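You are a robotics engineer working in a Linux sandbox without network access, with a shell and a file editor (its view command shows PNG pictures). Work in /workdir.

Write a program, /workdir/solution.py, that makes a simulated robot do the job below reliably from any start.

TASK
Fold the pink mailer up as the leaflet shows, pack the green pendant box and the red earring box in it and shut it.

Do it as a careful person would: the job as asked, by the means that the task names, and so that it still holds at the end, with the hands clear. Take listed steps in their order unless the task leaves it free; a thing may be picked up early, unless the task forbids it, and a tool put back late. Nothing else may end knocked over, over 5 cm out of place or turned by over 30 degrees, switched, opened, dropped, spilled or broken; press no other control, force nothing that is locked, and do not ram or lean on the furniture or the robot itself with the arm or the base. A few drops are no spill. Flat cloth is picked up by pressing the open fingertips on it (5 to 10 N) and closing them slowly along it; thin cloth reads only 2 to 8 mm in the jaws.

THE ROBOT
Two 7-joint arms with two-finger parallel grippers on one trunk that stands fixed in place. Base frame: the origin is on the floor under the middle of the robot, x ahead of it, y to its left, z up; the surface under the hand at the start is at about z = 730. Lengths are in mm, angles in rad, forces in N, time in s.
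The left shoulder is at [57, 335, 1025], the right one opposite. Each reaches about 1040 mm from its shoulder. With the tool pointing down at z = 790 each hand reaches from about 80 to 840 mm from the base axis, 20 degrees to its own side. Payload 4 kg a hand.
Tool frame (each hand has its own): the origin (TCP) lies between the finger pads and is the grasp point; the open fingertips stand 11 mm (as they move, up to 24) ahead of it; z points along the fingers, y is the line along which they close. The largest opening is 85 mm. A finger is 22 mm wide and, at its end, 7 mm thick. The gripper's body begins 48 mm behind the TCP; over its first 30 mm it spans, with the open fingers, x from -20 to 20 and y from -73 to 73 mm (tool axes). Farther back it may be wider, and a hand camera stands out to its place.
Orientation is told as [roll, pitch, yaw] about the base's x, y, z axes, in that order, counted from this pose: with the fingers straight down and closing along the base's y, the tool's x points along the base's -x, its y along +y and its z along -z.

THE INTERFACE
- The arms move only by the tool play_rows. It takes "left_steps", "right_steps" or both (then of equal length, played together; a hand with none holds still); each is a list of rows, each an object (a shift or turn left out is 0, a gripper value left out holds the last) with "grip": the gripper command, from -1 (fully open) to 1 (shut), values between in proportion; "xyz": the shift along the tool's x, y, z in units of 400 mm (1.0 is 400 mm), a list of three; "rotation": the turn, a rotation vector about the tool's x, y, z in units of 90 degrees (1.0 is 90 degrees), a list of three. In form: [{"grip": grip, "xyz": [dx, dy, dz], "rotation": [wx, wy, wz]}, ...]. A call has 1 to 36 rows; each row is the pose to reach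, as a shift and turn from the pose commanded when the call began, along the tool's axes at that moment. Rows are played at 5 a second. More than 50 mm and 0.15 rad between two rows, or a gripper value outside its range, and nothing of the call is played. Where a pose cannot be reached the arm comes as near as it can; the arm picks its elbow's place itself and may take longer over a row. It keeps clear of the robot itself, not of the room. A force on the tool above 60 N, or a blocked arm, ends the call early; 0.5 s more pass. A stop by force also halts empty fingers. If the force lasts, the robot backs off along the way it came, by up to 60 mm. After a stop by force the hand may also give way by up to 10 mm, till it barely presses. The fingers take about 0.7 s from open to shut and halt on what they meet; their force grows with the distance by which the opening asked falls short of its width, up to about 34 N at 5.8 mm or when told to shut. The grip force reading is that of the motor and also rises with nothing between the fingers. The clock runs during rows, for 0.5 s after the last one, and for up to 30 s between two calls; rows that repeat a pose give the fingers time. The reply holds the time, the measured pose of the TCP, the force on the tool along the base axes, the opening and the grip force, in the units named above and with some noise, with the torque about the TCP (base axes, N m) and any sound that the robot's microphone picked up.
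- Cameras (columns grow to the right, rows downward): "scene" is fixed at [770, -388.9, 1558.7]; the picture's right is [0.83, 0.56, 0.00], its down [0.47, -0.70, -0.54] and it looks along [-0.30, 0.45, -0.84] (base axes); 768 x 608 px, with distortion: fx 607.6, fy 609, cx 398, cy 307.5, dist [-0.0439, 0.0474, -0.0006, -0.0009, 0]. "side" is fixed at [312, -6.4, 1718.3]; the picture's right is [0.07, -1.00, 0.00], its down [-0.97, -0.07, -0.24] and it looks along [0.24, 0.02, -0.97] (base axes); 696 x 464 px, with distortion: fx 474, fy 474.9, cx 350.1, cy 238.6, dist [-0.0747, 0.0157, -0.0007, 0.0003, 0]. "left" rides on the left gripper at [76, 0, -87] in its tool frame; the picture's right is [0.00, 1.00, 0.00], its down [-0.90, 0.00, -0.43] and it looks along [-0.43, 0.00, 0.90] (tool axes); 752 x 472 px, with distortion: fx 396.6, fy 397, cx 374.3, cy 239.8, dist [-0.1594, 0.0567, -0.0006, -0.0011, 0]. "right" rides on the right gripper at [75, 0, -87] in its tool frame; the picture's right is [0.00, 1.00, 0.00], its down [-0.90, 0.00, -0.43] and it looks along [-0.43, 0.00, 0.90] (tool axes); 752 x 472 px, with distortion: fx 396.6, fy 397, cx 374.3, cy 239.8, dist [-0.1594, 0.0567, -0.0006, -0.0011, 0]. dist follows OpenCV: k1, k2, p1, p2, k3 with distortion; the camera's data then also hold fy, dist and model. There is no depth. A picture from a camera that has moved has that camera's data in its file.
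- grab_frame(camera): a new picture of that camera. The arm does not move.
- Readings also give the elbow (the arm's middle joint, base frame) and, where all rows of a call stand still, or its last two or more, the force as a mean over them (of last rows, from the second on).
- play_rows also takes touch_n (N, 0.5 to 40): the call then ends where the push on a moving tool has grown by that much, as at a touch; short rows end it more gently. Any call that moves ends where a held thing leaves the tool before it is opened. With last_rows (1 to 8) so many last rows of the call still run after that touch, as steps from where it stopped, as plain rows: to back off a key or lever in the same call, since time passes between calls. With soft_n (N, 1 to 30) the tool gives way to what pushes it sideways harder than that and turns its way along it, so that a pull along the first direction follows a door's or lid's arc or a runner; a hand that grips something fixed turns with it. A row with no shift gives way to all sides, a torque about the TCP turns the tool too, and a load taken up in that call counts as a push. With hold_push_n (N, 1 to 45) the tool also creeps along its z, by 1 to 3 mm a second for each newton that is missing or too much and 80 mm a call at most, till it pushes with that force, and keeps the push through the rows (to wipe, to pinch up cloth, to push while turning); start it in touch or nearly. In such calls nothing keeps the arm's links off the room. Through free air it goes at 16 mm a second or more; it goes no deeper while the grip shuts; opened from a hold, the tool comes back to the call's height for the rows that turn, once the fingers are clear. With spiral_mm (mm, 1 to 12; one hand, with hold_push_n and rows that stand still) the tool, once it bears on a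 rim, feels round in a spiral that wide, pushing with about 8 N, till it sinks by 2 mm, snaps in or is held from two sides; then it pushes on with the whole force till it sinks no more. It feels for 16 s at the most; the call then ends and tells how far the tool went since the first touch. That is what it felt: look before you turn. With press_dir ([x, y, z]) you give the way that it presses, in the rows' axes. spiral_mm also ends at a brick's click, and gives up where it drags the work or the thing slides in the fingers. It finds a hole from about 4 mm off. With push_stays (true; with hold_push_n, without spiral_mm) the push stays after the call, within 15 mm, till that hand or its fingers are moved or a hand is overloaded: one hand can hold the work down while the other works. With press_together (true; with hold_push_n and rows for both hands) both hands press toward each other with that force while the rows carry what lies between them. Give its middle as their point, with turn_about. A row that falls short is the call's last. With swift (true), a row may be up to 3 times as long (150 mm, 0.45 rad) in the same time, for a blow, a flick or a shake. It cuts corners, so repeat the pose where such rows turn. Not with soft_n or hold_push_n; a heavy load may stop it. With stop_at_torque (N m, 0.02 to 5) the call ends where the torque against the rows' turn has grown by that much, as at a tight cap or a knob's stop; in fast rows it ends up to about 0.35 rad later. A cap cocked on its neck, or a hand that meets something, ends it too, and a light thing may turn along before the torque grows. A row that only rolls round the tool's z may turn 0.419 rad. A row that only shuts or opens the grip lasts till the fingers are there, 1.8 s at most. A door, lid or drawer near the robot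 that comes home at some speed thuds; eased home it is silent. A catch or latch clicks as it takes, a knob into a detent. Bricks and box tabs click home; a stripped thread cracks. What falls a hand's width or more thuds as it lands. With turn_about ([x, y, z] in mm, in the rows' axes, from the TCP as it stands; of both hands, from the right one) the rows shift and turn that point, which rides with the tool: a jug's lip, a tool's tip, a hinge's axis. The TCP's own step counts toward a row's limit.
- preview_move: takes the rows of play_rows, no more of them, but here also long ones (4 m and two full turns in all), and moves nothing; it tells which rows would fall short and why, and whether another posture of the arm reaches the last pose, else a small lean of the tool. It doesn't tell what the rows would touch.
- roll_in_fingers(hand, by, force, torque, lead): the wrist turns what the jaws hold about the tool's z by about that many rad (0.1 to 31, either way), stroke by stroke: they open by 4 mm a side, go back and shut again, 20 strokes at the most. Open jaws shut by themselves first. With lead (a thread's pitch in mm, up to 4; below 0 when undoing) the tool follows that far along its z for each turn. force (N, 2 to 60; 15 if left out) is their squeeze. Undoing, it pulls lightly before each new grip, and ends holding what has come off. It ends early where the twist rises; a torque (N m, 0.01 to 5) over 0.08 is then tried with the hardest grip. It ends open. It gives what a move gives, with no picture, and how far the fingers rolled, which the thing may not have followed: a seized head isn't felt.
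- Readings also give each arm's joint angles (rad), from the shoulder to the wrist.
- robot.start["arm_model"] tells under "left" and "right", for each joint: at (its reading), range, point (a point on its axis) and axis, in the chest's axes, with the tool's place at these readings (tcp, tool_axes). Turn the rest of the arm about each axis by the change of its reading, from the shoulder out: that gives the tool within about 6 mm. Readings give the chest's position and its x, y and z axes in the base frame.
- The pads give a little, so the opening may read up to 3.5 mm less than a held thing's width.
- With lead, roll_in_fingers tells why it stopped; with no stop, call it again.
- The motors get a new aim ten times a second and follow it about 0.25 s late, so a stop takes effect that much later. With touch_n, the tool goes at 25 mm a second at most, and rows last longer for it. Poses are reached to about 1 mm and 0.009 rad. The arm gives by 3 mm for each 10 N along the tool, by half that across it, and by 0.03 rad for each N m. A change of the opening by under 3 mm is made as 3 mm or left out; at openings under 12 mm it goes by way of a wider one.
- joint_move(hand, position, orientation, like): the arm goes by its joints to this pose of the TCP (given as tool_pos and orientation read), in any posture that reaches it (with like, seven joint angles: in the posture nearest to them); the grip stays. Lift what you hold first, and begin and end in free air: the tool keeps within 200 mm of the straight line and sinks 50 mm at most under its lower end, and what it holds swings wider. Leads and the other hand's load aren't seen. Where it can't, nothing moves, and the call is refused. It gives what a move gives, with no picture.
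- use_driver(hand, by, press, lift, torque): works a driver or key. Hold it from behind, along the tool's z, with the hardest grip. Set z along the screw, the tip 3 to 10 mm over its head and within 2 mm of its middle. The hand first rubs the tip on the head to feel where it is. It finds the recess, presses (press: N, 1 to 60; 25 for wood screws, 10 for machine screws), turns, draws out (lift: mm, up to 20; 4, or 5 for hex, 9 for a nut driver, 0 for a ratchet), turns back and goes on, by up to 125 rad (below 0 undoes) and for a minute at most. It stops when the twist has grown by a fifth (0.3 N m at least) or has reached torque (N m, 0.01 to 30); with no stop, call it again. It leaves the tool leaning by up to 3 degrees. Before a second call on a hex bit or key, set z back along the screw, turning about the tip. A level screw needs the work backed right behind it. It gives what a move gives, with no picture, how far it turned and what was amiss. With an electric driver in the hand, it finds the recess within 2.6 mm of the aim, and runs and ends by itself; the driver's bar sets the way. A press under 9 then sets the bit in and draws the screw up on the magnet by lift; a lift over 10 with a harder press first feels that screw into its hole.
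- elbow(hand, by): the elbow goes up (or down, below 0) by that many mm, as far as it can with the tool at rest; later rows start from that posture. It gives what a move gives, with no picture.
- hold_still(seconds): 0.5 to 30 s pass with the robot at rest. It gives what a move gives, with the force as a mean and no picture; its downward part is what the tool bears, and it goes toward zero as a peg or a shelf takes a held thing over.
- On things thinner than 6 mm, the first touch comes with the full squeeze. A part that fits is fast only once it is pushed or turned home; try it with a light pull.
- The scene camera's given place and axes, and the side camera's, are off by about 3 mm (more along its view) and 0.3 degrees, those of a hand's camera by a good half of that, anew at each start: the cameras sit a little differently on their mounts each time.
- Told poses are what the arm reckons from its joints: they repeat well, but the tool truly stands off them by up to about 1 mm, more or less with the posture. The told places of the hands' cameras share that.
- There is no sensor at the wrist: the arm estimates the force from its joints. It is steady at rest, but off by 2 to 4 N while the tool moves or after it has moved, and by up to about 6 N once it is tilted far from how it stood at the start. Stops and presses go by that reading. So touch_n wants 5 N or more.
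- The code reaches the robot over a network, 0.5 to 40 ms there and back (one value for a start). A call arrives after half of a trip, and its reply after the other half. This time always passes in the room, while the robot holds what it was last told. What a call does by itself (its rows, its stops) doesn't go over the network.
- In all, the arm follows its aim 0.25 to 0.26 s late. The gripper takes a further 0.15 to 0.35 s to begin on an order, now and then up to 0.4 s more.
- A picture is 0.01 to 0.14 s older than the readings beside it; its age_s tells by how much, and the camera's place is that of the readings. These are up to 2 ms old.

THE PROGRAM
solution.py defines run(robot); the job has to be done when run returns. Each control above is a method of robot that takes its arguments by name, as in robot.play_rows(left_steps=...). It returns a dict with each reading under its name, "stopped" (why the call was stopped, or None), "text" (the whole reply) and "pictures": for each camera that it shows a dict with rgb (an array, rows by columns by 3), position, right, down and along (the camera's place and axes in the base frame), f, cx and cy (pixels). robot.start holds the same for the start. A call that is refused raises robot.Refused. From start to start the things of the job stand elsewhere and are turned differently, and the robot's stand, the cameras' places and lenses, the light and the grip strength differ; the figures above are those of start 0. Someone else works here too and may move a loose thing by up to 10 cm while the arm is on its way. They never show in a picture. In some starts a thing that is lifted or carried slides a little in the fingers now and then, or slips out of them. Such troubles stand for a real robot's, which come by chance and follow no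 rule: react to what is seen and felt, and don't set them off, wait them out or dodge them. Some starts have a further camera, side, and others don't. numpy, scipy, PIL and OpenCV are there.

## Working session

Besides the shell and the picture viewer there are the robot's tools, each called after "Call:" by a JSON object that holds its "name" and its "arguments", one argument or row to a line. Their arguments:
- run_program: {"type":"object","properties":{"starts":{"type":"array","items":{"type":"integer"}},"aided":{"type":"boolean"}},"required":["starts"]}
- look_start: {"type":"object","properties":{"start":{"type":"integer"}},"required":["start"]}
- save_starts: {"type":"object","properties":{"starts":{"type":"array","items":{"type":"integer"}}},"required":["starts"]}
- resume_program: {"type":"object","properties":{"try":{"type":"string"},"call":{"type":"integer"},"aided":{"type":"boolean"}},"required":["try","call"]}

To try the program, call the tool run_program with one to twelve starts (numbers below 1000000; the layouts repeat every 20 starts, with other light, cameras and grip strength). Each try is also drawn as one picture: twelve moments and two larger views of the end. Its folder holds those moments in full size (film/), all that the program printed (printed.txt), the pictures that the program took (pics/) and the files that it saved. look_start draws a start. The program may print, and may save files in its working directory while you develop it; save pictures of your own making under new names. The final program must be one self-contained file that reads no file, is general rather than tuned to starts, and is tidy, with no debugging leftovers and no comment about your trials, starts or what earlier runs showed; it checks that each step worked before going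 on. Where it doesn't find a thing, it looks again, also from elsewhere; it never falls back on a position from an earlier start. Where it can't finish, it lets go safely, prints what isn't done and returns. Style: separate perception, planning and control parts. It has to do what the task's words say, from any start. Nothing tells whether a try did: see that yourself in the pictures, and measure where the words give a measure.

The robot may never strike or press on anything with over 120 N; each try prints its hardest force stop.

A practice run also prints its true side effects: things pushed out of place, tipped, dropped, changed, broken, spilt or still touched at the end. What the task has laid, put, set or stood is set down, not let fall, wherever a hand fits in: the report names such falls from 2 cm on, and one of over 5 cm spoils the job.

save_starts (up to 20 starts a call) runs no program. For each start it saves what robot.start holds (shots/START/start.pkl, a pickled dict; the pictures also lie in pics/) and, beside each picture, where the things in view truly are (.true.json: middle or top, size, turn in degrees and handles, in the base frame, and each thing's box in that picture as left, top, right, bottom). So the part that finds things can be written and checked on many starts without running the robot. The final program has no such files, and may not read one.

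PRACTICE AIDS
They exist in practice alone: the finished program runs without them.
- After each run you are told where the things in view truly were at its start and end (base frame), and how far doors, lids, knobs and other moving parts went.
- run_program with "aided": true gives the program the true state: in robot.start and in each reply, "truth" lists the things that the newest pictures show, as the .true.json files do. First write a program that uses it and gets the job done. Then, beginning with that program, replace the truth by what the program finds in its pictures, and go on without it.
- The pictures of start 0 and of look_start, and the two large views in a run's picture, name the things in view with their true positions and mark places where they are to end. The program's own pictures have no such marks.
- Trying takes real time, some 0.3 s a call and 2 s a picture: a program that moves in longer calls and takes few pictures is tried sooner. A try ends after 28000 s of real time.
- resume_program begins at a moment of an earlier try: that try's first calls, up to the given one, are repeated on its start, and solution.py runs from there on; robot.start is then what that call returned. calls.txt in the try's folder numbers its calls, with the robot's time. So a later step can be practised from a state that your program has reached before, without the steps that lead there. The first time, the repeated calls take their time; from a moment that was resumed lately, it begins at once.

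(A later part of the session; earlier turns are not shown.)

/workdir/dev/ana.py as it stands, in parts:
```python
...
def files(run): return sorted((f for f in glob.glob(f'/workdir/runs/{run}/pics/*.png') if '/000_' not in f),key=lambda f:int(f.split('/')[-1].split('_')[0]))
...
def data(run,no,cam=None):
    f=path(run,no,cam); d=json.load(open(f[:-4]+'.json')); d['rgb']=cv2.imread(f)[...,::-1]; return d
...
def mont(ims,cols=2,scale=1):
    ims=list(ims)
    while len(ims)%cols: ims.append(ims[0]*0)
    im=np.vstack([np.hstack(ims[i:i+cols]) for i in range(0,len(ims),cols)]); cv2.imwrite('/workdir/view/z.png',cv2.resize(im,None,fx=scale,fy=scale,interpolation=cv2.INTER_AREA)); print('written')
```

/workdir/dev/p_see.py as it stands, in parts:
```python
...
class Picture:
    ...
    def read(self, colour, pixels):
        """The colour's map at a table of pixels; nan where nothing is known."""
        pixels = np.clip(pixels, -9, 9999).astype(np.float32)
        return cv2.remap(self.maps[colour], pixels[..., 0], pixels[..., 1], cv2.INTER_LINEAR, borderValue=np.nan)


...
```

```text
truly, at the start (base frame, mm): pink mailer middle [467.0, 170.0, 731.0], turned -85.0 degrees; green pendant box middle [726.0, -92.0, 740.0], turned -112.0 degrees; pink mailer inside top [471.0, 170.0, 733.0], turned -85.0 degrees; red earring box middle [585.0, -78.0, 741.0], turned -104.0 degrees; folded teal t-shirt middle [565.0, -251.0, 760.0], turned -89.0 degrees; pink mailer left inner wall middle [450.0, 356.0, 731.0], turned to 0.0 degrees (shut 90.0, open 0.0); pink mailer left wall top middle [453.0, 321.0, 731.0], turned to 0.0 degrees (shut 90.0, open 0.0); pink mailer left back ear middle [542.0, 281.0, 731.0], turned to 0.0 degrees (shut 90.0, open 0.0); pink mailer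 left outer wall middle [456.0, 285.0, 731.0], turned to -0.0 degrees (shut 90.0, open 0.0); folded teal t-shirt middle [573.0, -248.0, 740.0], turned -91.0 degrees; pink mailer left lid wing middle [629.0, 281.0, 731.0], turned to 0.0 degrees (shut 90.0, open 0.0); purple t-shirt middle [496.0, 535.0, 754.0], its own corners (two of the hem, then the upper outer ends) [[452.0, 557.0, 735.0], [484.0, 553.0, 736.0], [434.0, 566.0, 737.0], [527.0, 482.0, 735.0]], the middle of its top edge [503.0, 604.0, 736.0], 28% lying open; pink mailer left front ear middle [373.0, 265.0, 731.0], turned to -0.0 degrees (shut 90.0, open 0.0); pink mailer back wall middle [553.0, 178.0, 731.0], turned to -0.0 degrees (shut 90.0, open 0.0); pink mailer right inner wall middle [484.0, -16.0, 731.0], turned to 0.0 degrees (shut 90.0, open 0.0); shirt tray middle [590.0, 544.0, 750.0], turned -90.0 degrees
truly, at the end (base frame, mm): pink mailer middle [436.0, 113.0, 731.0], turned -90.0 degrees; green pendant box middle [438.0, 147.0, 743.0], turned -90.0 degrees; pink mailer inside top [440.0, 113.0, 733.0], turned -90.0 degrees; red earring box middle [438.0, 73.0, 744.0], turned -91.0 degrees; pink mailer right wall top middle [436.0, 32.0, 796.0], turned to 92.8 degrees (shut 90.0, open 0.0); pink mailer left wall top middle [437.0, 193.0, 796.0], turned to 92.9 degrees (shut 90.0, open 0.0); pink mailer right outer wall middle [436.0, 29.0, 764.0], turned to 89.6 degrees (shut 90.0, open 0.0); pink mailer right front ear middle [405.0, 33.0, 763.0], turned to 89.5 degrees (shut 90.0, open 0.0); pink mailer right lid wing middle [437.0, 41.0, 770.0], turned to 91.8 degrees (shut 90.0, open 0.0); pink mailer right inner wall middle [436.0, 36.0, 764.0], turned to 86.6 degrees (shut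 90.0, open 0.0); pink mailer left front ear middle [406.0, 193.0, 763.0], turned to 89.5 degrees (shut 90.0, open 0.0); pink mailer right back ear middle [465.0, 32.0, 762.0], turned to 89.5 degrees (shut 90.0, open 0.0); pink mailer left outer wall middle [437.0, 196.0, 764.0], turned to 89.6 degrees (shut 90.0, open 0.0); pink mailer left inner wall middle [437.0, 189.0, 764.0], turned to 86.5 degrees (shut 90.0, open 0.0); pink mailer left lid wing middle [438.0, 184.0, 770.0], turned to 92.3 degrees (shut 90.0, open 0.0); pink mailer left back ear middle [466.0, 192.0, 762.0], turned to 89.5 degrees (shut 90.0, open 0.0)
truly, parts that move: pink mailer left inner wall turns from 90 (shut) to 0 (open) degrees: 0 at the start, 0 to 102.9 on the way, 86.5 at the end; pink mailer left wall top turns from 90 (shut) to 0 (open) degrees: 0 at the start, -5.3 to 98.1 on the way, 92.9 at the end; pink mailer left back ear turns from 90 (shut) to 0 (open) degrees: 0 at the start, -27.8 to 155.6 on the way, 89.5 at the end; pink mailer left outer wall turns from 90 (shut) to 0 (open) degrees: -0 at the start, -0.2 to 90.4 on the way, 89.6 at the end; pink mailer left lid wing turns from 90 (shut) to 0 (open) degrees: 0 at the start, 0 to 158.2 on the way, 92.3 at the end; pink mailer left front ear turns from 90 (shut) to 0 (open) degrees: -0 at the start, -38.9 to 157.7 on the way, 89.5 at the end; pink mailer back wall turns from 90 (shut) to 0 (open) degrees: -0 at the start, -0 to 148.2 on the way, 91.1 at the end; pink mailer right inner wall turns from 90 (shut) to 0 (open) degrees: 0 at the start, 0 to 109.6 on the way, 86.6 at the end
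The mailer is folded, packed and shut.

start 230: the program ran to its end; ended at 730 s after 364 calls; force stops 0; side effects: none; picture: runs/063_start230/film.png
truly, at the start (base frame, mm): pink mailer middle [558.0, 21.0, 731.0], turned -47.0 degrees; green pendant box middle [735.0, -231.0, 740.0], turned -74.0 degrees; pink mailer inside top [561.0, 23.0, 733.0], turned -47.0 degrees; red earring box middle [597.0, -199.0, 741.0], turned -96.0 degrees; folded teal t-shirt middle [565.0, -351.0, 760.0], turned -89.0 degrees; folded teal t-shirt middle [573.0, -348.0, 740.0], turned -91.0 degrees; pink mailer left back ear middle [549.0, 155.0, 731.0], turned to 0.0 degrees (shut 90.0, open 0.0); pink mailer left wall top middle [454.0, 131.0, 731.0], turned to 0.0 degrees (shut 90.0, open 0.0); pink mailer left inner wall middle [430.0, 157.0, 731.0], turned to 0.0 degrees (shut 90.0, open 0.0); pink mailer left outer wall middle [478.0, 105.0, 731.0], turned to -0.0 degrees (shut 90.0, open 0.0); pink mailer right front ear middle [567.0, -113.0, 731.0], turned to -0.0 degrees (shut 90.0, open 0.0); pink mailer left lid wing middle [617.0, 208.0, 731.0], turned to 0.0 degrees (shut 90.0, open 0.0); pink mailer back wall middle [621.0, 80.0, 731.0], turned to -0.0 degrees (shut 90.0, open 0.0); pink mailer front wall middle [495.0, -38.0, 731.0], turned to 0.0 degrees (shut 90.0, open 0.0); pink mailer left front ear middle [425.0, 38.0, 731.0], turned to -0.0 degrees (shut 90.0, open 0.0); pink mailer lid middle [683.0, 138.0, 731.0], turned to -0.0 degrees (shut 90.0, open 0.0)
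truly, at the end (base frame, mm): pink mailer middle [429.0, 35.0, 731.0], turned -91.0 degrees; green pendant box middle [432.0, 70.0, 743.0], turned -91.0 degrees; pink mailer inside top [433.0, 35.0, 733.0], turned -91.0 degrees; red earring box middle [430.0, -2.0, 744.0], turned -2.0 degrees; pink mailer right wall top middle [428.0, -45.0, 796.0], turned to 93.1 degrees (shut 90.0, open 0.0); pink mailer right outer wall middle [428.0, -49.0, 764.0], turned to 89.6 degrees (shut 90.0, open 0.0); pink mailer left wall top middle [431.0, 115.0, 796.0], turned to 92.6 degrees (shut 90.0, open 0.0); pink mailer right inner wall middle [428.0, -42.0, 764.0], turned to 86.3 degrees (shut 90.0, open 0.0); pink mailer right front ear middle [397.0, -45.0, 763.0], turned to 89.5 degrees (shut 90.0, open 0.0); pink mailer right lid wing middle [429.0, -36.0, 770.0], turned to 93.3 degrees (shut 90.0, open 0.0); pink mailer right back ear middle [457.0, -46.0, 762.0], turned to 89.5 degrees (shut 90.0, open 0.0); pink mailer left front ear middle [400.0, 115.0, 763.0], turned to 89.5 degrees (shut 90.0, open 0.0); pink mailer left outer wall middle [431.0, 118.0, 764.0], turned to 89.6 degrees (shut 90.0, open 0.0); pink mailer left inner wall middle [430.0, 111.0, 764.0], turned to 86.8 degrees (shut 90.0, open 0.0); pink mailer left lid wing middle [432.0, 106.0, 770.0], turned to 92.6 degrees (shut 90.0, open 0.0); pink mailer left back ear middle [460.0, 114.0, 762.0], turned to 89.5 degrees (shut 90.0, open 0.0)
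truly, parts that move: pink mailer left back ear turns from 90 (shut) to 0 (open) degrees: 0 at the start, -26.9 to 144.3 on the way, 89.5 at the end; pink mailer left wall top turns from 90 (shut) to 0 (open) degrees: 0 at the start, -4.3 to 95.6 on the way, 92.6 at the end; pink mailer left inner wall turns from 90 (shut) to 0 (open) degrees: 0 at the start, 0 to 109 on the way, 86.8 at the end; pink mailer left outer wall turns from 90 (shut) to 0 (open) degrees: -0 at the start, -0.2 to 90.4 on the way, 89.6 at the end; pink mailer right front ear turns from 90 (shut) to 0 (open) degrees: -0 at the start, -37.7 to 158.7 on the way, 89.5 at the end; pink mailer left lid wing turns from 90 (shut) to 0 (open) degrees: 0 at the start, 0 to 158.8 on the way, 92.6 at the end; pink mailer back wall turns from 90 (shut) to 0 (open) degrees: -0 at the start, -0 to 147.7 on the way, 91.2 at the end; pink mailer front wall turns from 90 (shut) to 0 (open) degrees: 0 at the start, 0 to 151.2 on the way, 89.2 at the end
While raising the front wall: stopped in row 3 (right hand): the held thing left the tool.
The mailer is folded, packed and shut.

start 231: the program ran to its end; ended at 775 s after 393 calls; force stops 0; side effects: none; picture: runs/063_start231/film.png
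truly, at the start (base frame, mm): pink mailer middle [323.0, 48.0, 731.0], turned -70.0 degrees; green pendant box middle [593.0, -145.0, 740.0], turned -99.0 degrees; pink mailer inside top [327.0, 49.0, 733.0], turned -70.0 degrees; red earring box middle [503.0, -140.0, 741.0], turned -106.0 degrees; folded teal t-shirt middle [415.0, -301.0, 760.0], turned -89.0 degrees; folded teal t-shirt middle [423.0, -298.0, 740.0], turned -91.0 degrees; pink mailer right inner wall middle [388.0, -128.0, 731.0], turned to 0.0 degrees (shut 90.0, open 0.0); pink mailer left lid wing middle [451.0, 197.0, 731.0], turned to 0.0 degrees (shut 90.0, open 0.0); pink mailer tuck flap middle [560.0, 135.0, 731.0], turned to -0.0 degrees (shut 90.0, open 0.0); pink mailer right wall top middle [375.0, -95.0, 731.0], turned to 0.0 degrees (shut 90.0, open 0.0); pink mailer lid middle [484.0, 107.0, 731.0], turned to -0.0 degrees (shut 90.0, open 0.0); pink mailer left back ear middle [367.0, 175.0, 731.0], turned to 0.0 degrees (shut 90.0, open 0.0); pink mailer right outer wall middle [363.0, -61.0, 731.0], turned to -0.0 degrees (shut 90.0, open 0.0); pink mailer back wall middle [404.0, 78.0, 731.0], turned to -0.0 degrees (shut 90.0, open 0.0); pink mailer right back ear middle [439.0, -20.0, 731.0], turned to 0.0 degrees (shut 90.0, open 0.0); pink mailer right lid wing middle [517.0, 17.0, 731.0], turned to 0.0 degrees (shut 90.0, open 0.0)
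truly, at the end (base frame, mm): pink mailer middle [409.0, 73.0, 731.0], turned -90.0 degrees; green pendant box middle [411.0, 109.0, 743.0], turned -90.0 degrees; pink mailer inside top [413.0, 73.0, 733.0], turned -90.0 degrees; red earring box middle [409.0, 37.0, 744.0], turned -90.0 degrees; pink mailer right wall top middle [409.0, -7.0, 796.0], turned to 92.9 degrees (shut 90.0, open 0.0); pink mailer left wall top middle [408.0, 154.0, 796.0], turned to 92.5 degrees (shut 90.0, open 0.0); pink mailer right outer wall middle [409.0, -10.0, 764.0], turned to 89.6 degrees (shut 90.0, open 0.0); pink mailer right front ear middle [378.0, -7.0, 763.0], turned to 89.5 degrees (shut 90.0, open 0.0); pink mailer right lid wing middle [410.0, 2.0, 770.0], turned to 91.6 degrees (shut 90.0, open 0.0); pink mailer right inner wall middle [409.0, -3.0, 764.0], turned to 86.5 degrees (shut 90.0, open 0.0); pink mailer right back ear middle [438.0, -7.0, 762.0], turned to 89.5 degrees (shut 90.0, open 0.0); pink mailer left front ear middle [378.0, 154.0, 763.0], turned to 89.5 degrees (shut 90.0, open 0.0); pink mailer left outer wall middle [408.0, 157.0, 764.0], turned to 89.6 degrees (shut 90.0, open 0.0); pink mailer left inner wall middle [408.0, 150.0, 764.0], turned to 86.8 degrees (shut 90.0, open 0.0); pink mailer left lid wing middle [410.0, 144.0, 770.0], turned to 93.8 degrees (shut 90.0, open 0.0); pink mailer left back ear middle [438.0, 154.0, 762.0], turned to 89.5 degrees (shut 90.0, open 0.0)
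truly, parts that move: pink mailer right inner wall turns from 90 (shut) to 0 (open) degrees: 0 at the start, 0 to 109.8 on the way, 86.5 at the end; pink mailer left lid wing turns from 90 (shut) to 0 (open) degrees: 0 at the start, 0 to 160.8 on the way, 93.8 at the end; pink mailer tuck flap turns from 90 (shut) to 0 (open) degrees: -0 at the start, -0 to 128.5 on the way, 88.2 at the end; pink mailer right wall top turns from 90 (shut) to 0 (open) degrees: 0 at the start, -5.2 to 99.3 on the way, 92.9 at the end; pink mailer lid turns from 90 (shut) to 0 (open) degrees: -0 at the start, -5.1 to 91.4 on the way, 91.4 at the end; pink mailer left back ear turns from 90 (shut) to 0 (open) degrees: 0 at the start, -26.6 to 145.5 on the way, 89.5 at the end; pink mailer right outer wall turns from 90 (shut) to 0 (open) degrees: -0 at the start, -0.7 to 90.4 on the way, 89.6 at the end; pink mailer back wall turns from 90 (shut) to 0 (open) degrees: -0 at the start, -0 to 147.6 on the way, 91.1 at the end
The mailer is folded, packed and shut.

start 236: the program ran to its end; ended at 773 s after 395 calls; force stops 0; side effects: none; picture: runs/063_start236/film.png
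truly, at the start (base frame, mm): pink mailer middle [543.0, 122.0, 731.0], turned -102.0 degrees; green pendant box middle [735.0, -193.0, 740.0], turned -95.0 degrees; pink mailer inside top [547.0, 122.0, 733.0], turned -102.0 degrees; red earring box middle [609.0, -150.0, 741.0], turned -97.0 degrees; folded teal t-shirt middle [565.0, -301.0, 760.0], turned -89.0 degrees; folded teal t-shirt middle [573.0, -298.0, 740.0], turned -91.0 degrees; pink mailer right inner wall middle [505.0, -61.0, 731.0], turned to 0.0 degrees (shut 90.0, open 0.0); pink mailer left front ear middle [481.0, 241.0, 731.0], turned to -0.0 degrees (shut 90.0, open 0.0); pink mailer right wall top middle [513.0, -26.0, 731.0], turned to 0.0 degrees (shut 90.0, open 0.0); pink mailer left outer wall middle [567.0, 236.0, 731.0], turned to -0.0 degrees (shut 90.0, open 0.0); pink mailer left wall top middle [574.0, 271.0, 731.0], turned to 0.0 degrees (shut 90.0, open 0.0); pink mailer front wall middle [459.0, 140.0, 731.0], turned to 0.0 degrees (shut 90.0, open 0.0); pink mailer left inner wall middle [581.0, 306.0, 731.0], turned to 0.0 degrees (shut 90.0, open 0.0); pink mailer right outer wall middle [520.0, 9.0, 731.0], turned to -0.0 degrees (shut 90.0, open 0.0); pink mailer right back ear middle [606.0, 4.0, 731.0], turned to 0.0 degrees (shut 90.0, open 0.0); pink mailer left back ear middle [648.0, 207.0, 731.0], turned to 0.0 degrees (shut 90.0, open 0.0)
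truly, at the end (base frame, mm): pink mailer middle [427.0, 60.0, 731.0], turned -90.0 degrees; green pendant box middle [428.0, 94.0, 743.0], turned -91.0 degrees; pink mailer inside top [431.0, 60.0, 733.0], turned -90.0 degrees; red earring box middle [428.0, 24.0, 744.0], turned -1.0 degrees; pink mailer right wall top middle [427.0, -20.0, 796.0], turned to 92.7 degrees (shut 90.0, open 0.0); pink mailer left wall top middle [428.0, 140.0, 796.0], turned to 92.5 degrees (shut 90.0, open 0.0); pink mailer right outer wall middle [427.0, -24.0, 764.0], turned to 89.6 degrees (shut 90.0, open 0.0); pink mailer right lid wing middle [428.0, -12.0, 770.0], turned to 91.7 degrees (shut 90.0, open 0.0); pink mailer right inner wall middle [427.0, -17.0, 764.0], turned to 86.7 degrees (shut 90.0, open 0.0); pink mailer right front ear middle [396.0, -20.0, 763.0], turned to 89.5 degrees (shut 90.0, open 0.0); pink mailer right back ear middle [456.0, -21.0, 762.0], turned to 89.5 degrees (shut 90.0, open 0.0); pink mailer left front ear middle [397.0, 140.0, 763.0], turned to 89.5 degrees (shut 90.0, open 0.0); pink mailer left outer wall middle [428.0, 143.0, 764.0], turned to 89.6 degrees (shut 90.0, open 0.0); pink mailer left inner wall middle [428.0, 136.0, 764.0], turned to 86.9 degrees (shut 90.0, open 0.0); pink mailer left lid wing middle [429.0, 131.0, 770.0], turned to 92.8 degrees (shut 90.0, open 0.0); pink mailer left back ear middle [457.0, 140.0, 762.0], turned to 89.5 degrees (shut 90.0, open 0.0)
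truly, parts that move: pink mailer right inner wall turns from 90 (shut) to 0 (open) degrees: 0 at the start, 0 to 109.6 on the way, 86.7 at the end; pink mailer left front ear turns from 90 (shut) to 0 (open) degrees: -0 at the start, -41.5 to 158.6 on the way, 89.5 at the end; pink mailer right wall top turns from 90 (shut) to 0 (open) degrees: 0 at the start, -5.3 to 98.7 on the way, 92.7 at the end; pink mailer left outer wall turns from 90 (shut) to 0 (open) degrees: -0 at the start, -0.3 to 90.4 on the way, 89.6 at the end; pink mailer left wall top turns from 90 (shut) to 0 (open) degrees: 0 at the start, -4.9 to 98.1 on the way, 92.5 at the end; pink mailer front wall turns from 90 (shut) to 0 (open) degrees: 0 at the start, 0 to 152.1 on the way, 89.2 at the end; pink mailer left inner wall turns from 90 (shut) to 0 (open) degrees: 0 at the start, 0 to 110.2 on the way, 86.9 at the end; pink mailer right outer wall turns from 90 (shut) to 0 (open) degrees: -0 at the start, -0.1 to 90.5 on the way, 89.6 at the end
While raising the right side: a pose is out of reach.
While packing the green pendant box: stopped in row 3 (right hand): the held thing left the tool.
The mailer is folded, packed and shut.

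start 245: the program ran to its end; ended at 762 s after 374 calls; force stops 0; side effects: none; picture: runs/063_start245/film.png
truly, at the start (base frame, mm): pink mailer middle [342.0, 219.0, 731.0], turned -117.0 degrees; green pendant box middle [581.0, -44.0, 740.0], turned -64.0 degrees; pink mailer inside top [345.0, 217.0, 733.0], turned -117.0 degrees; red earring box middle [498.0, -37.0, 741.0], turned -88.0 degrees; folded teal t-shirt middle [415.0, -201.0, 760.0], turned -89.0 degrees; pink mailer right lid wing middle [451.0, 56.0, 731.0], turned to 0.0 degrees (shut 90.0, open 0.0); folded teal t-shirt middle [423.0, -198.0, 740.0], turned -91.0 degrees; pink mailer left inner wall middle [427.0, 386.0, 731.0], turned to 0.0 degrees (shut 90.0, open 0.0); pink mailer left wall top middle [411.0, 354.0, 731.0], turned to 0.0 degrees (shut 90.0, open 0.0); pink mailer left outer wall middle [394.0, 322.0, 731.0], turned to -0.0 degrees (shut 90.0, open 0.0); pink mailer left back ear middle [465.0, 273.0, 731.0], turned to 0.0 degrees (shut 90.0, open 0.0); pink mailer right back ear middle [371.0, 88.0, 731.0], turned to 0.0 degrees (shut 90.0, open 0.0); pink mailer tuck flap middle [567.0, 105.0, 731.0], turned to -0.0 degrees (shut 90.0, open 0.0); pink mailer lid middle [495.0, 141.0, 731.0], turned to -0.0 degrees (shut 90.0, open 0.0); pink mailer left lid wing middle [538.0, 227.0, 731.0], turned to 0.0 degrees (shut 90.0, open 0.0); pink mailer left front ear middle [313.0, 350.0, 731.0], turned to -0.0 degrees (shut 90.0, open 0.0)
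truly, at the end (base frame, mm): pink mailer middle [410.0, 176.0, 731.0], turned -91.0 degrees; green pendant box middle [413.0, 210.0, 743.0], turned -83.0 degrees; pink mailer inside top [414.0, 176.0, 733.0], turned -91.0 degrees; red earring box middle [409.0, 139.0, 744.0], turned -92.0 degrees; pink mailer right wall top middle [409.0, 95.0, 796.0], turned to 93.1 degrees (shut 90.0, open 0.0); pink mailer right outer wall middle [409.0, 92.0, 764.0], turned to 89.6 degrees (shut 90.0, open 0.0); pink mailer left wall top middle [410.0, 256.0, 796.0], turned to 92.7 degrees (shut 90.0, open 0.0); pink mailer right lid wing middle [410.0, 104.0, 770.0], turned to 91.2 degrees (shut 90.0, open 0.0); pink mailer right front ear middle [378.0, 96.0, 763.0], turned to 89.5 degrees (shut 90.0, open 0.0); pink mailer right inner wall middle [409.0, 99.0, 764.0], turned to 86.3 degrees (shut 90.0, open 0.0); pink mailer right back ear middle [438.0, 95.0, 762.0], turned to 89.5 degrees (shut 90.0, open 0.0); pink mailer left front ear middle [380.0, 256.0, 763.0], turned to 89.5 degrees (shut 90.0, open 0.0); pink mailer left outer wall middle [410.0, 259.0, 764.0], turned to 89.6 degrees (shut 90.0, open 0.0); pink mailer left inner wall middle [410.0, 252.0, 764.0], turned to 86.6 degrees (shut 90.0, open 0.0); pink mailer left lid wing middle [412.0, 246.0, 770.0], turned to 94.0 degrees (shut 90.0, open 0.0); pink mailer left back ear middle [440.0, 255.0, 762.0], turned to 89.5 degrees (shut 90.0, open 0.0)
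truly, parts that move: pink mailer right lid wing turns from 90 (shut) to 0 (open) degrees: 0 at the start, -0.5 to 157.2 on the way, 91.2 at the end; pink mailer left inner wall turns from 90 (shut) to 0 (open) degrees: 0 at the start, -0.1 to 108.4 on the way, 86.6 at the end; pink mailer left wall top turns from 90 (shut) to 0 (open) degrees: 0 at the start, -3.9 to 98.1 on the way, 92.7 at the end; pink mailer left outer wall turns from 90 (shut) to 0 (open) degrees: -0 at the start, -0 to 90.4 on the way, 89.6 at the end; pink mailer left back ear turns from 90 (shut) to 0 (open) degrees: 0 at the start, -27.8 to 145.4 on the way, 89.5 at the end; pink mailer right back ear turns from 90 (shut) to 0 (open) degrees: 0 at the start, -27.8 to 153.6 on the way, 89.5 at the end; pink mailer tuck flap turns from 90 (shut) to 0 (open) degrees: -0 at the start, -0 to 128.1 on the way, 88.2 at the end; pink mailer lid turns from 90 (shut) to 0 (open) degrees: -0 at the start, -4.3 to 91.4 on the way, 91.4 at the end
The mailer is folded, packed and shut.

start 256: the program ran to its end; ended at 711 s after 350 calls; force stops 0; side effects: none; picture: runs/063_start256/film.png
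truly, at the start (base frame, mm): pink mailer middle [543.0, 122.0, 731.0], turned -102.0 degrees; green pendant box middle [734.0, -193.0, 740.0], turned -95.0 degrees; pink mailer inside top [547.0, 121.0, 733.0], turned -102.0 degrees; red earring box middle [609.0, -150.0, 741.0], turned -97.0 degrees; folded teal t-shirt middle [565.0, -302.0, 760.0], turned -89.0 degrees; pink mailer left front ear middle [481.0, 241.0, 731.0], turned to -0.0 degrees (shut 90.0, open 0.0); folded teal t-shirt middle [573.0, -298.0, 740.0], turned -91.0 degrees; pink mailer left outer wall middle [567.0, 236.0, 731.0], turned to -0.0 degrees (shut 90.0, open 0.0); pink mailer front wall middle [459.0, 140.0, 731.0], turned to 0.0 degrees (shut 90.0, open 0.0); pink mailer left wall top middle [574.0, 271.0, 731.0], turned to 0.0 degrees (shut 90.0, open 0.0); pink mailer right inner wall middle [505.0, -61.0, 731.0], turned to 0.0 degrees (shut 90.0, open 0.0); pink mailer left inner wall middle [581.0, 305.0, 731.0], turned to 0.0 degrees (shut 90.0, open 0.0); pink mailer left back ear middle [648.0, 207.0, 731.0], turned to 0.0 degrees (shut 90.0, open 0.0); pink mailer right wall top middle [513.0, -27.0, 731.0], turned to 0.0 degrees (shut 90.0, open 0.0); pink mailer back wall middle [628.0, 105.0, 731.0], turned to -0.0 degrees (shut 90.0, open 0.0); pink mailer right front ear middle [439.0, 38.0, 731.0], turned to -0.0 degrees (shut 90.0, open 0.0)
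truly, at the end (base frame, mm): pink mailer middle [436.0, 66.0, 731.0], turned -90.0 degrees; green pendant box middle [439.0, 102.0, 743.0], turned -90.0 degrees; pink mailer inside top [440.0, 66.0, 733.0], turned -90.0 degrees; red earring box middle [437.0, 31.0, 744.0], turned -1.0 degrees; pink mailer right wall top middle [436.0, -14.0, 796.0], turned to 93.0 degrees (shut 90.0, open 0.0); pink mailer right outer wall middle [436.0, -17.0, 764.0], turned to 89.6 degrees (shut 90.0, open 0.0); pink mailer left wall top middle [437.0, 146.0, 796.0], turned to 92.4 degrees (shut 90.0, open 0.0); pink mailer right front ear middle [405.0, -14.0, 763.0], turned to 89.5 degrees (shut 90.0, open 0.0); pink mailer right inner wall middle [436.0, -10.0, 764.0], turned to 86.3 degrees (shut 90.0, open 0.0); pink mailer right lid wing middle [437.0, -5.0, 770.0], turned to 92.3 degrees (shut 90.0, open 0.0); pink mailer right back ear middle [465.0, -14.0, 762.0], turned to 89.5 degrees (shut 90.0, open 0.0); pink mailer left front ear middle [406.0, 147.0, 763.0], turned to 89.5 degrees (shut 90.0, open 0.0); pink mailer left outer wall middle [437.0, 150.0, 764.0], turned to 89.6 degrees (shut 90.0, open 0.0); pink mailer left inner wall middle [437.0, 143.0, 764.0], turned to 87.0 degrees (shut 90.0, open 0.0); pink mailer left lid wing middle [438.0, 138.0, 770.0], turned to 91.5 degrees (shut 90.0, open 0.0); pink mailer left back ear middle [466.0, 146.0, 762.0], turned to 89.5 degrees (shut 90.0, open 0.0)
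truly, parts that move: pink mailer left front ear turns from 90 (shut) to 0 (open) degrees: -0 at the start, -38 to 162 on the way, 89.5 at the end; pink mailer left outer wall turns from 90 (shut) to 0 (open) degrees: -0 at the start, -0.3 to 90.4 on the way, 89.6 at the end; pink mailer front wall turns from 90 (shut) to 0 (open) degrees: 0 at the start, 0 to 151.2 on the way, 89.2 at the end; pink mailer left wall top turns from 90 (shut) to 0 (open) degrees: 0 at the start, -5.3 to 95.2 on the way, 92.4 at the end; pink mailer right inner wall turns from 90 (shut) to 0 (open) degrees: 0 at the start, -0.3 to 108.7 on the way, 86.3 at the end; pink mailer left inner wall turns from 90 (shut) to 0 (open) degrees: 0 at the start, 0 to 110.1 on the way, 87 at the end; pink mailer left back ear turns from 90 (shut) to 0 (open) degrees: 0 at the start, -27.7 to 149.7 on the way, 89.5 at the end; pink mailer right wall top turns from 90 (shut) to 0 (open) degrees: 0 at the start, -3.8 to 101.4 on the way, 93 at the end
The mailer is folded, packed and shut.

start 233: the program ran to its end; ended at 750 s after 375 calls; force stops 0; side effects: none; picture: runs/063_start233/film.png
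truly, at the start (base frame, mm): pink mailer middle [385.0, 91.0, 731.0], turned -105.0 degrees; green pendant box middle [627.0, -141.0, 740.0], turned -95.0 degrees; pink mailer inside top [389.0, 90.0, 733.0], turned -105.0 degrees; red earring box middle [492.0, -140.0, 741.0], turned -72.0 degrees; folded teal t-shirt middle [465.0, -301.0, 760.0], turned -89.0 degrees; folded teal t-shirt middle [473.0, -298.0, 740.0], turned -91.0 degrees; pink mailer right lid wing middle [526.0, -45.0, 731.0], turned to 0.0 degrees (shut 90.0, open 0.0); pink mailer right back ear middle [441.0, -30.0, 731.0], turned to 0.0 degrees (shut 90.0, open 0.0); pink mailer right inner wall middle [337.0, -90.0, 731.0], turned to 0.0 degrees (shut 90.0, open 0.0); pink mailer right wall top middle [346.0, -55.0, 731.0], turned to 0.0 degrees (shut 90.0, open 0.0); pink mailer left back ear middle [493.0, 170.0, 731.0], turned to 0.0 degrees (shut 90.0, open 0.0); pink mailer back wall middle [469.0, 70.0, 731.0], turned to -0.0 degrees (shut 90.0, open 0.0); pink mailer left outer wall middle [414.0, 204.0, 731.0], turned to -0.0 degrees (shut 90.0, open 0.0); pink mailer left wall top middle [423.0, 238.0, 731.0], turned to 0.0 degrees (shut 90.0, open 0.0); pink mailer right outer wall middle [355.0, -21.0, 731.0], turned to -0.0 degrees (shut 90.0, open 0.0); pink mailer left front ear middle [329.0, 213.0, 731.0], turned to -0.0 degrees (shut 90.0, open 0.0)
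truly, at the end (base frame, mm): pink mailer middle [410.0, 67.0, 731.0], turned -90.0 degrees; green pendant box middle [412.0, 104.0, 743.0], turned -90.0 degrees; pink mailer inside top [414.0, 67.0, 733.0], turned -90.0 degrees; red earring box middle [410.0, 33.0, 744.0], turned 0.0 degrees; pink mailer right wall top middle [409.0, -13.0, 796.0], turned to 93.0 degrees (shut 90.0, open 0.0); pink mailer right outer wall middle [409.0, -16.0, 764.0], turned to 89.6 degrees (shut 90.0, open 0.0); pink mailer left wall top middle [410.0, 147.0, 796.0], turned to 92.6 degrees (shut 90.0, open 0.0); pink mailer right front ear middle [379.0, -13.0, 763.0], turned to 89.5 degrees (shut 90.0, open 0.0); pink mailer right inner wall middle [409.0, -9.0, 764.0], turned to 86.3 degrees (shut 90.0, open 0.0); pink mailer right lid wing middle [411.0, -3.0, 770.0], turned to 93.5 degrees (shut 90.0, open 0.0); pink mailer right back ear middle [439.0, -13.0, 762.0], turned to 89.5 degrees (shut 90.0, open 0.0); pink mailer left front ear middle [379.0, 148.0, 763.0], turned to 89.5 degrees (shut 90.0, open 0.0); pink mailer left outer wall middle [410.0, 151.0, 764.0], turned to 89.6 degrees (shut 90.0, open 0.0); pink mailer left inner wall middle [410.0, 144.0, 764.0], turned to 86.7 degrees (shut 90.0, open 0.0); pink mailer left lid wing middle [411.0, 139.0, 770.0], turned to 91.8 degrees (shut 90.0, open 0.0); pink mailer left back ear middle [439.0, 147.0, 762.0], turned to 89.5 degrees (shut 90.0, open 0.0)
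truly, parts that move: pink mailer right lid wing turns from 90 (shut) to 0 (open) degrees: 0 at the start, -0.2 to 161.1 on the way, 93.5 at the end; pink mailer right back ear turns from 90 (shut) to 0 (open) degrees: 0 at the start, -27.8 to 153.8 on the way, 89.5 at the end; pink mailer right inner wall turns from 90 (shut) to 0 (open) degrees: 0 at the start, 0 to 109.6 on the way, 86.3 at the end; pink mailer right wall top turns from 90 (shut) to 0 (open) degrees: 0 at the start, -4.8 to 101.3 on the way, 93 at the end; pink mailer left back ear turns from 90 (shut) to 0 (open) degrees: 0 at the start, -27.8 to 150.3 on the way, 89.5 at the end; pink mailer back wall turns from 90 (shut) to 0 (open) degrees: -0 at the start, -0 to 148.3 on the way, 91.2 at the end; pink mailer left outer wall turns from 90 (shut) to 0 (open) degrees: -0 at the start, -0.1 to 90.4 on the way, 89.6 at the end; pink mailer left wall top turns from 90 (shut) to 0 (open) degrees: 0 at the start, -5.1 to 94.6 on the way, 92.6 at the end
The mailer is folded, packed and shut.
```

View /workdir/runs/063_start226/film.png

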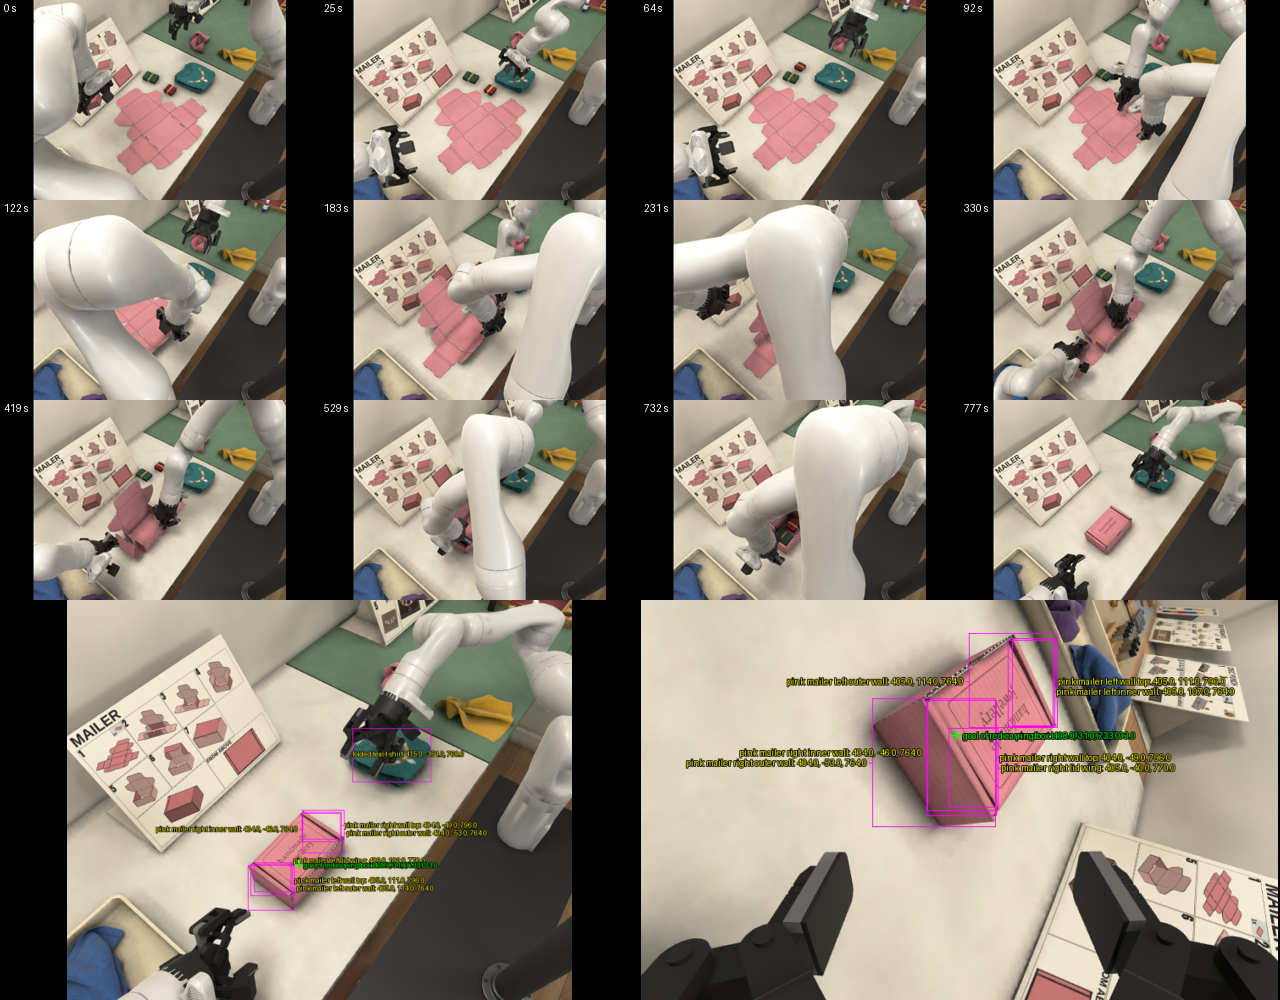

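```bash
cd /workdir/dev; cat > /tmp/t.py <<'E'
exec(open('/workdir/dev/ana.py').read())
ims=[]
for s in (224,225,226,227,228,229,230,231,236,245,256,233):
    R=f'063_start{s}'; fs=files(R)
    rights=[i+1 for i,f in enumerate(fs) if 'right' in f.split('/')[-1]]
    for no in (rights[-3],rights[-1]):
        im=np.ascontiguousarray(data(R,no)['rgb'][...,::-1]).copy()[:,150:622]; cv2.putText(im,f'{s} {no}',(5,30),0,1,(0,0,255),2); ims.append(im)
mont(ims,6,0.55)
E
python3 /tmp/t.py
```

```text
written
```

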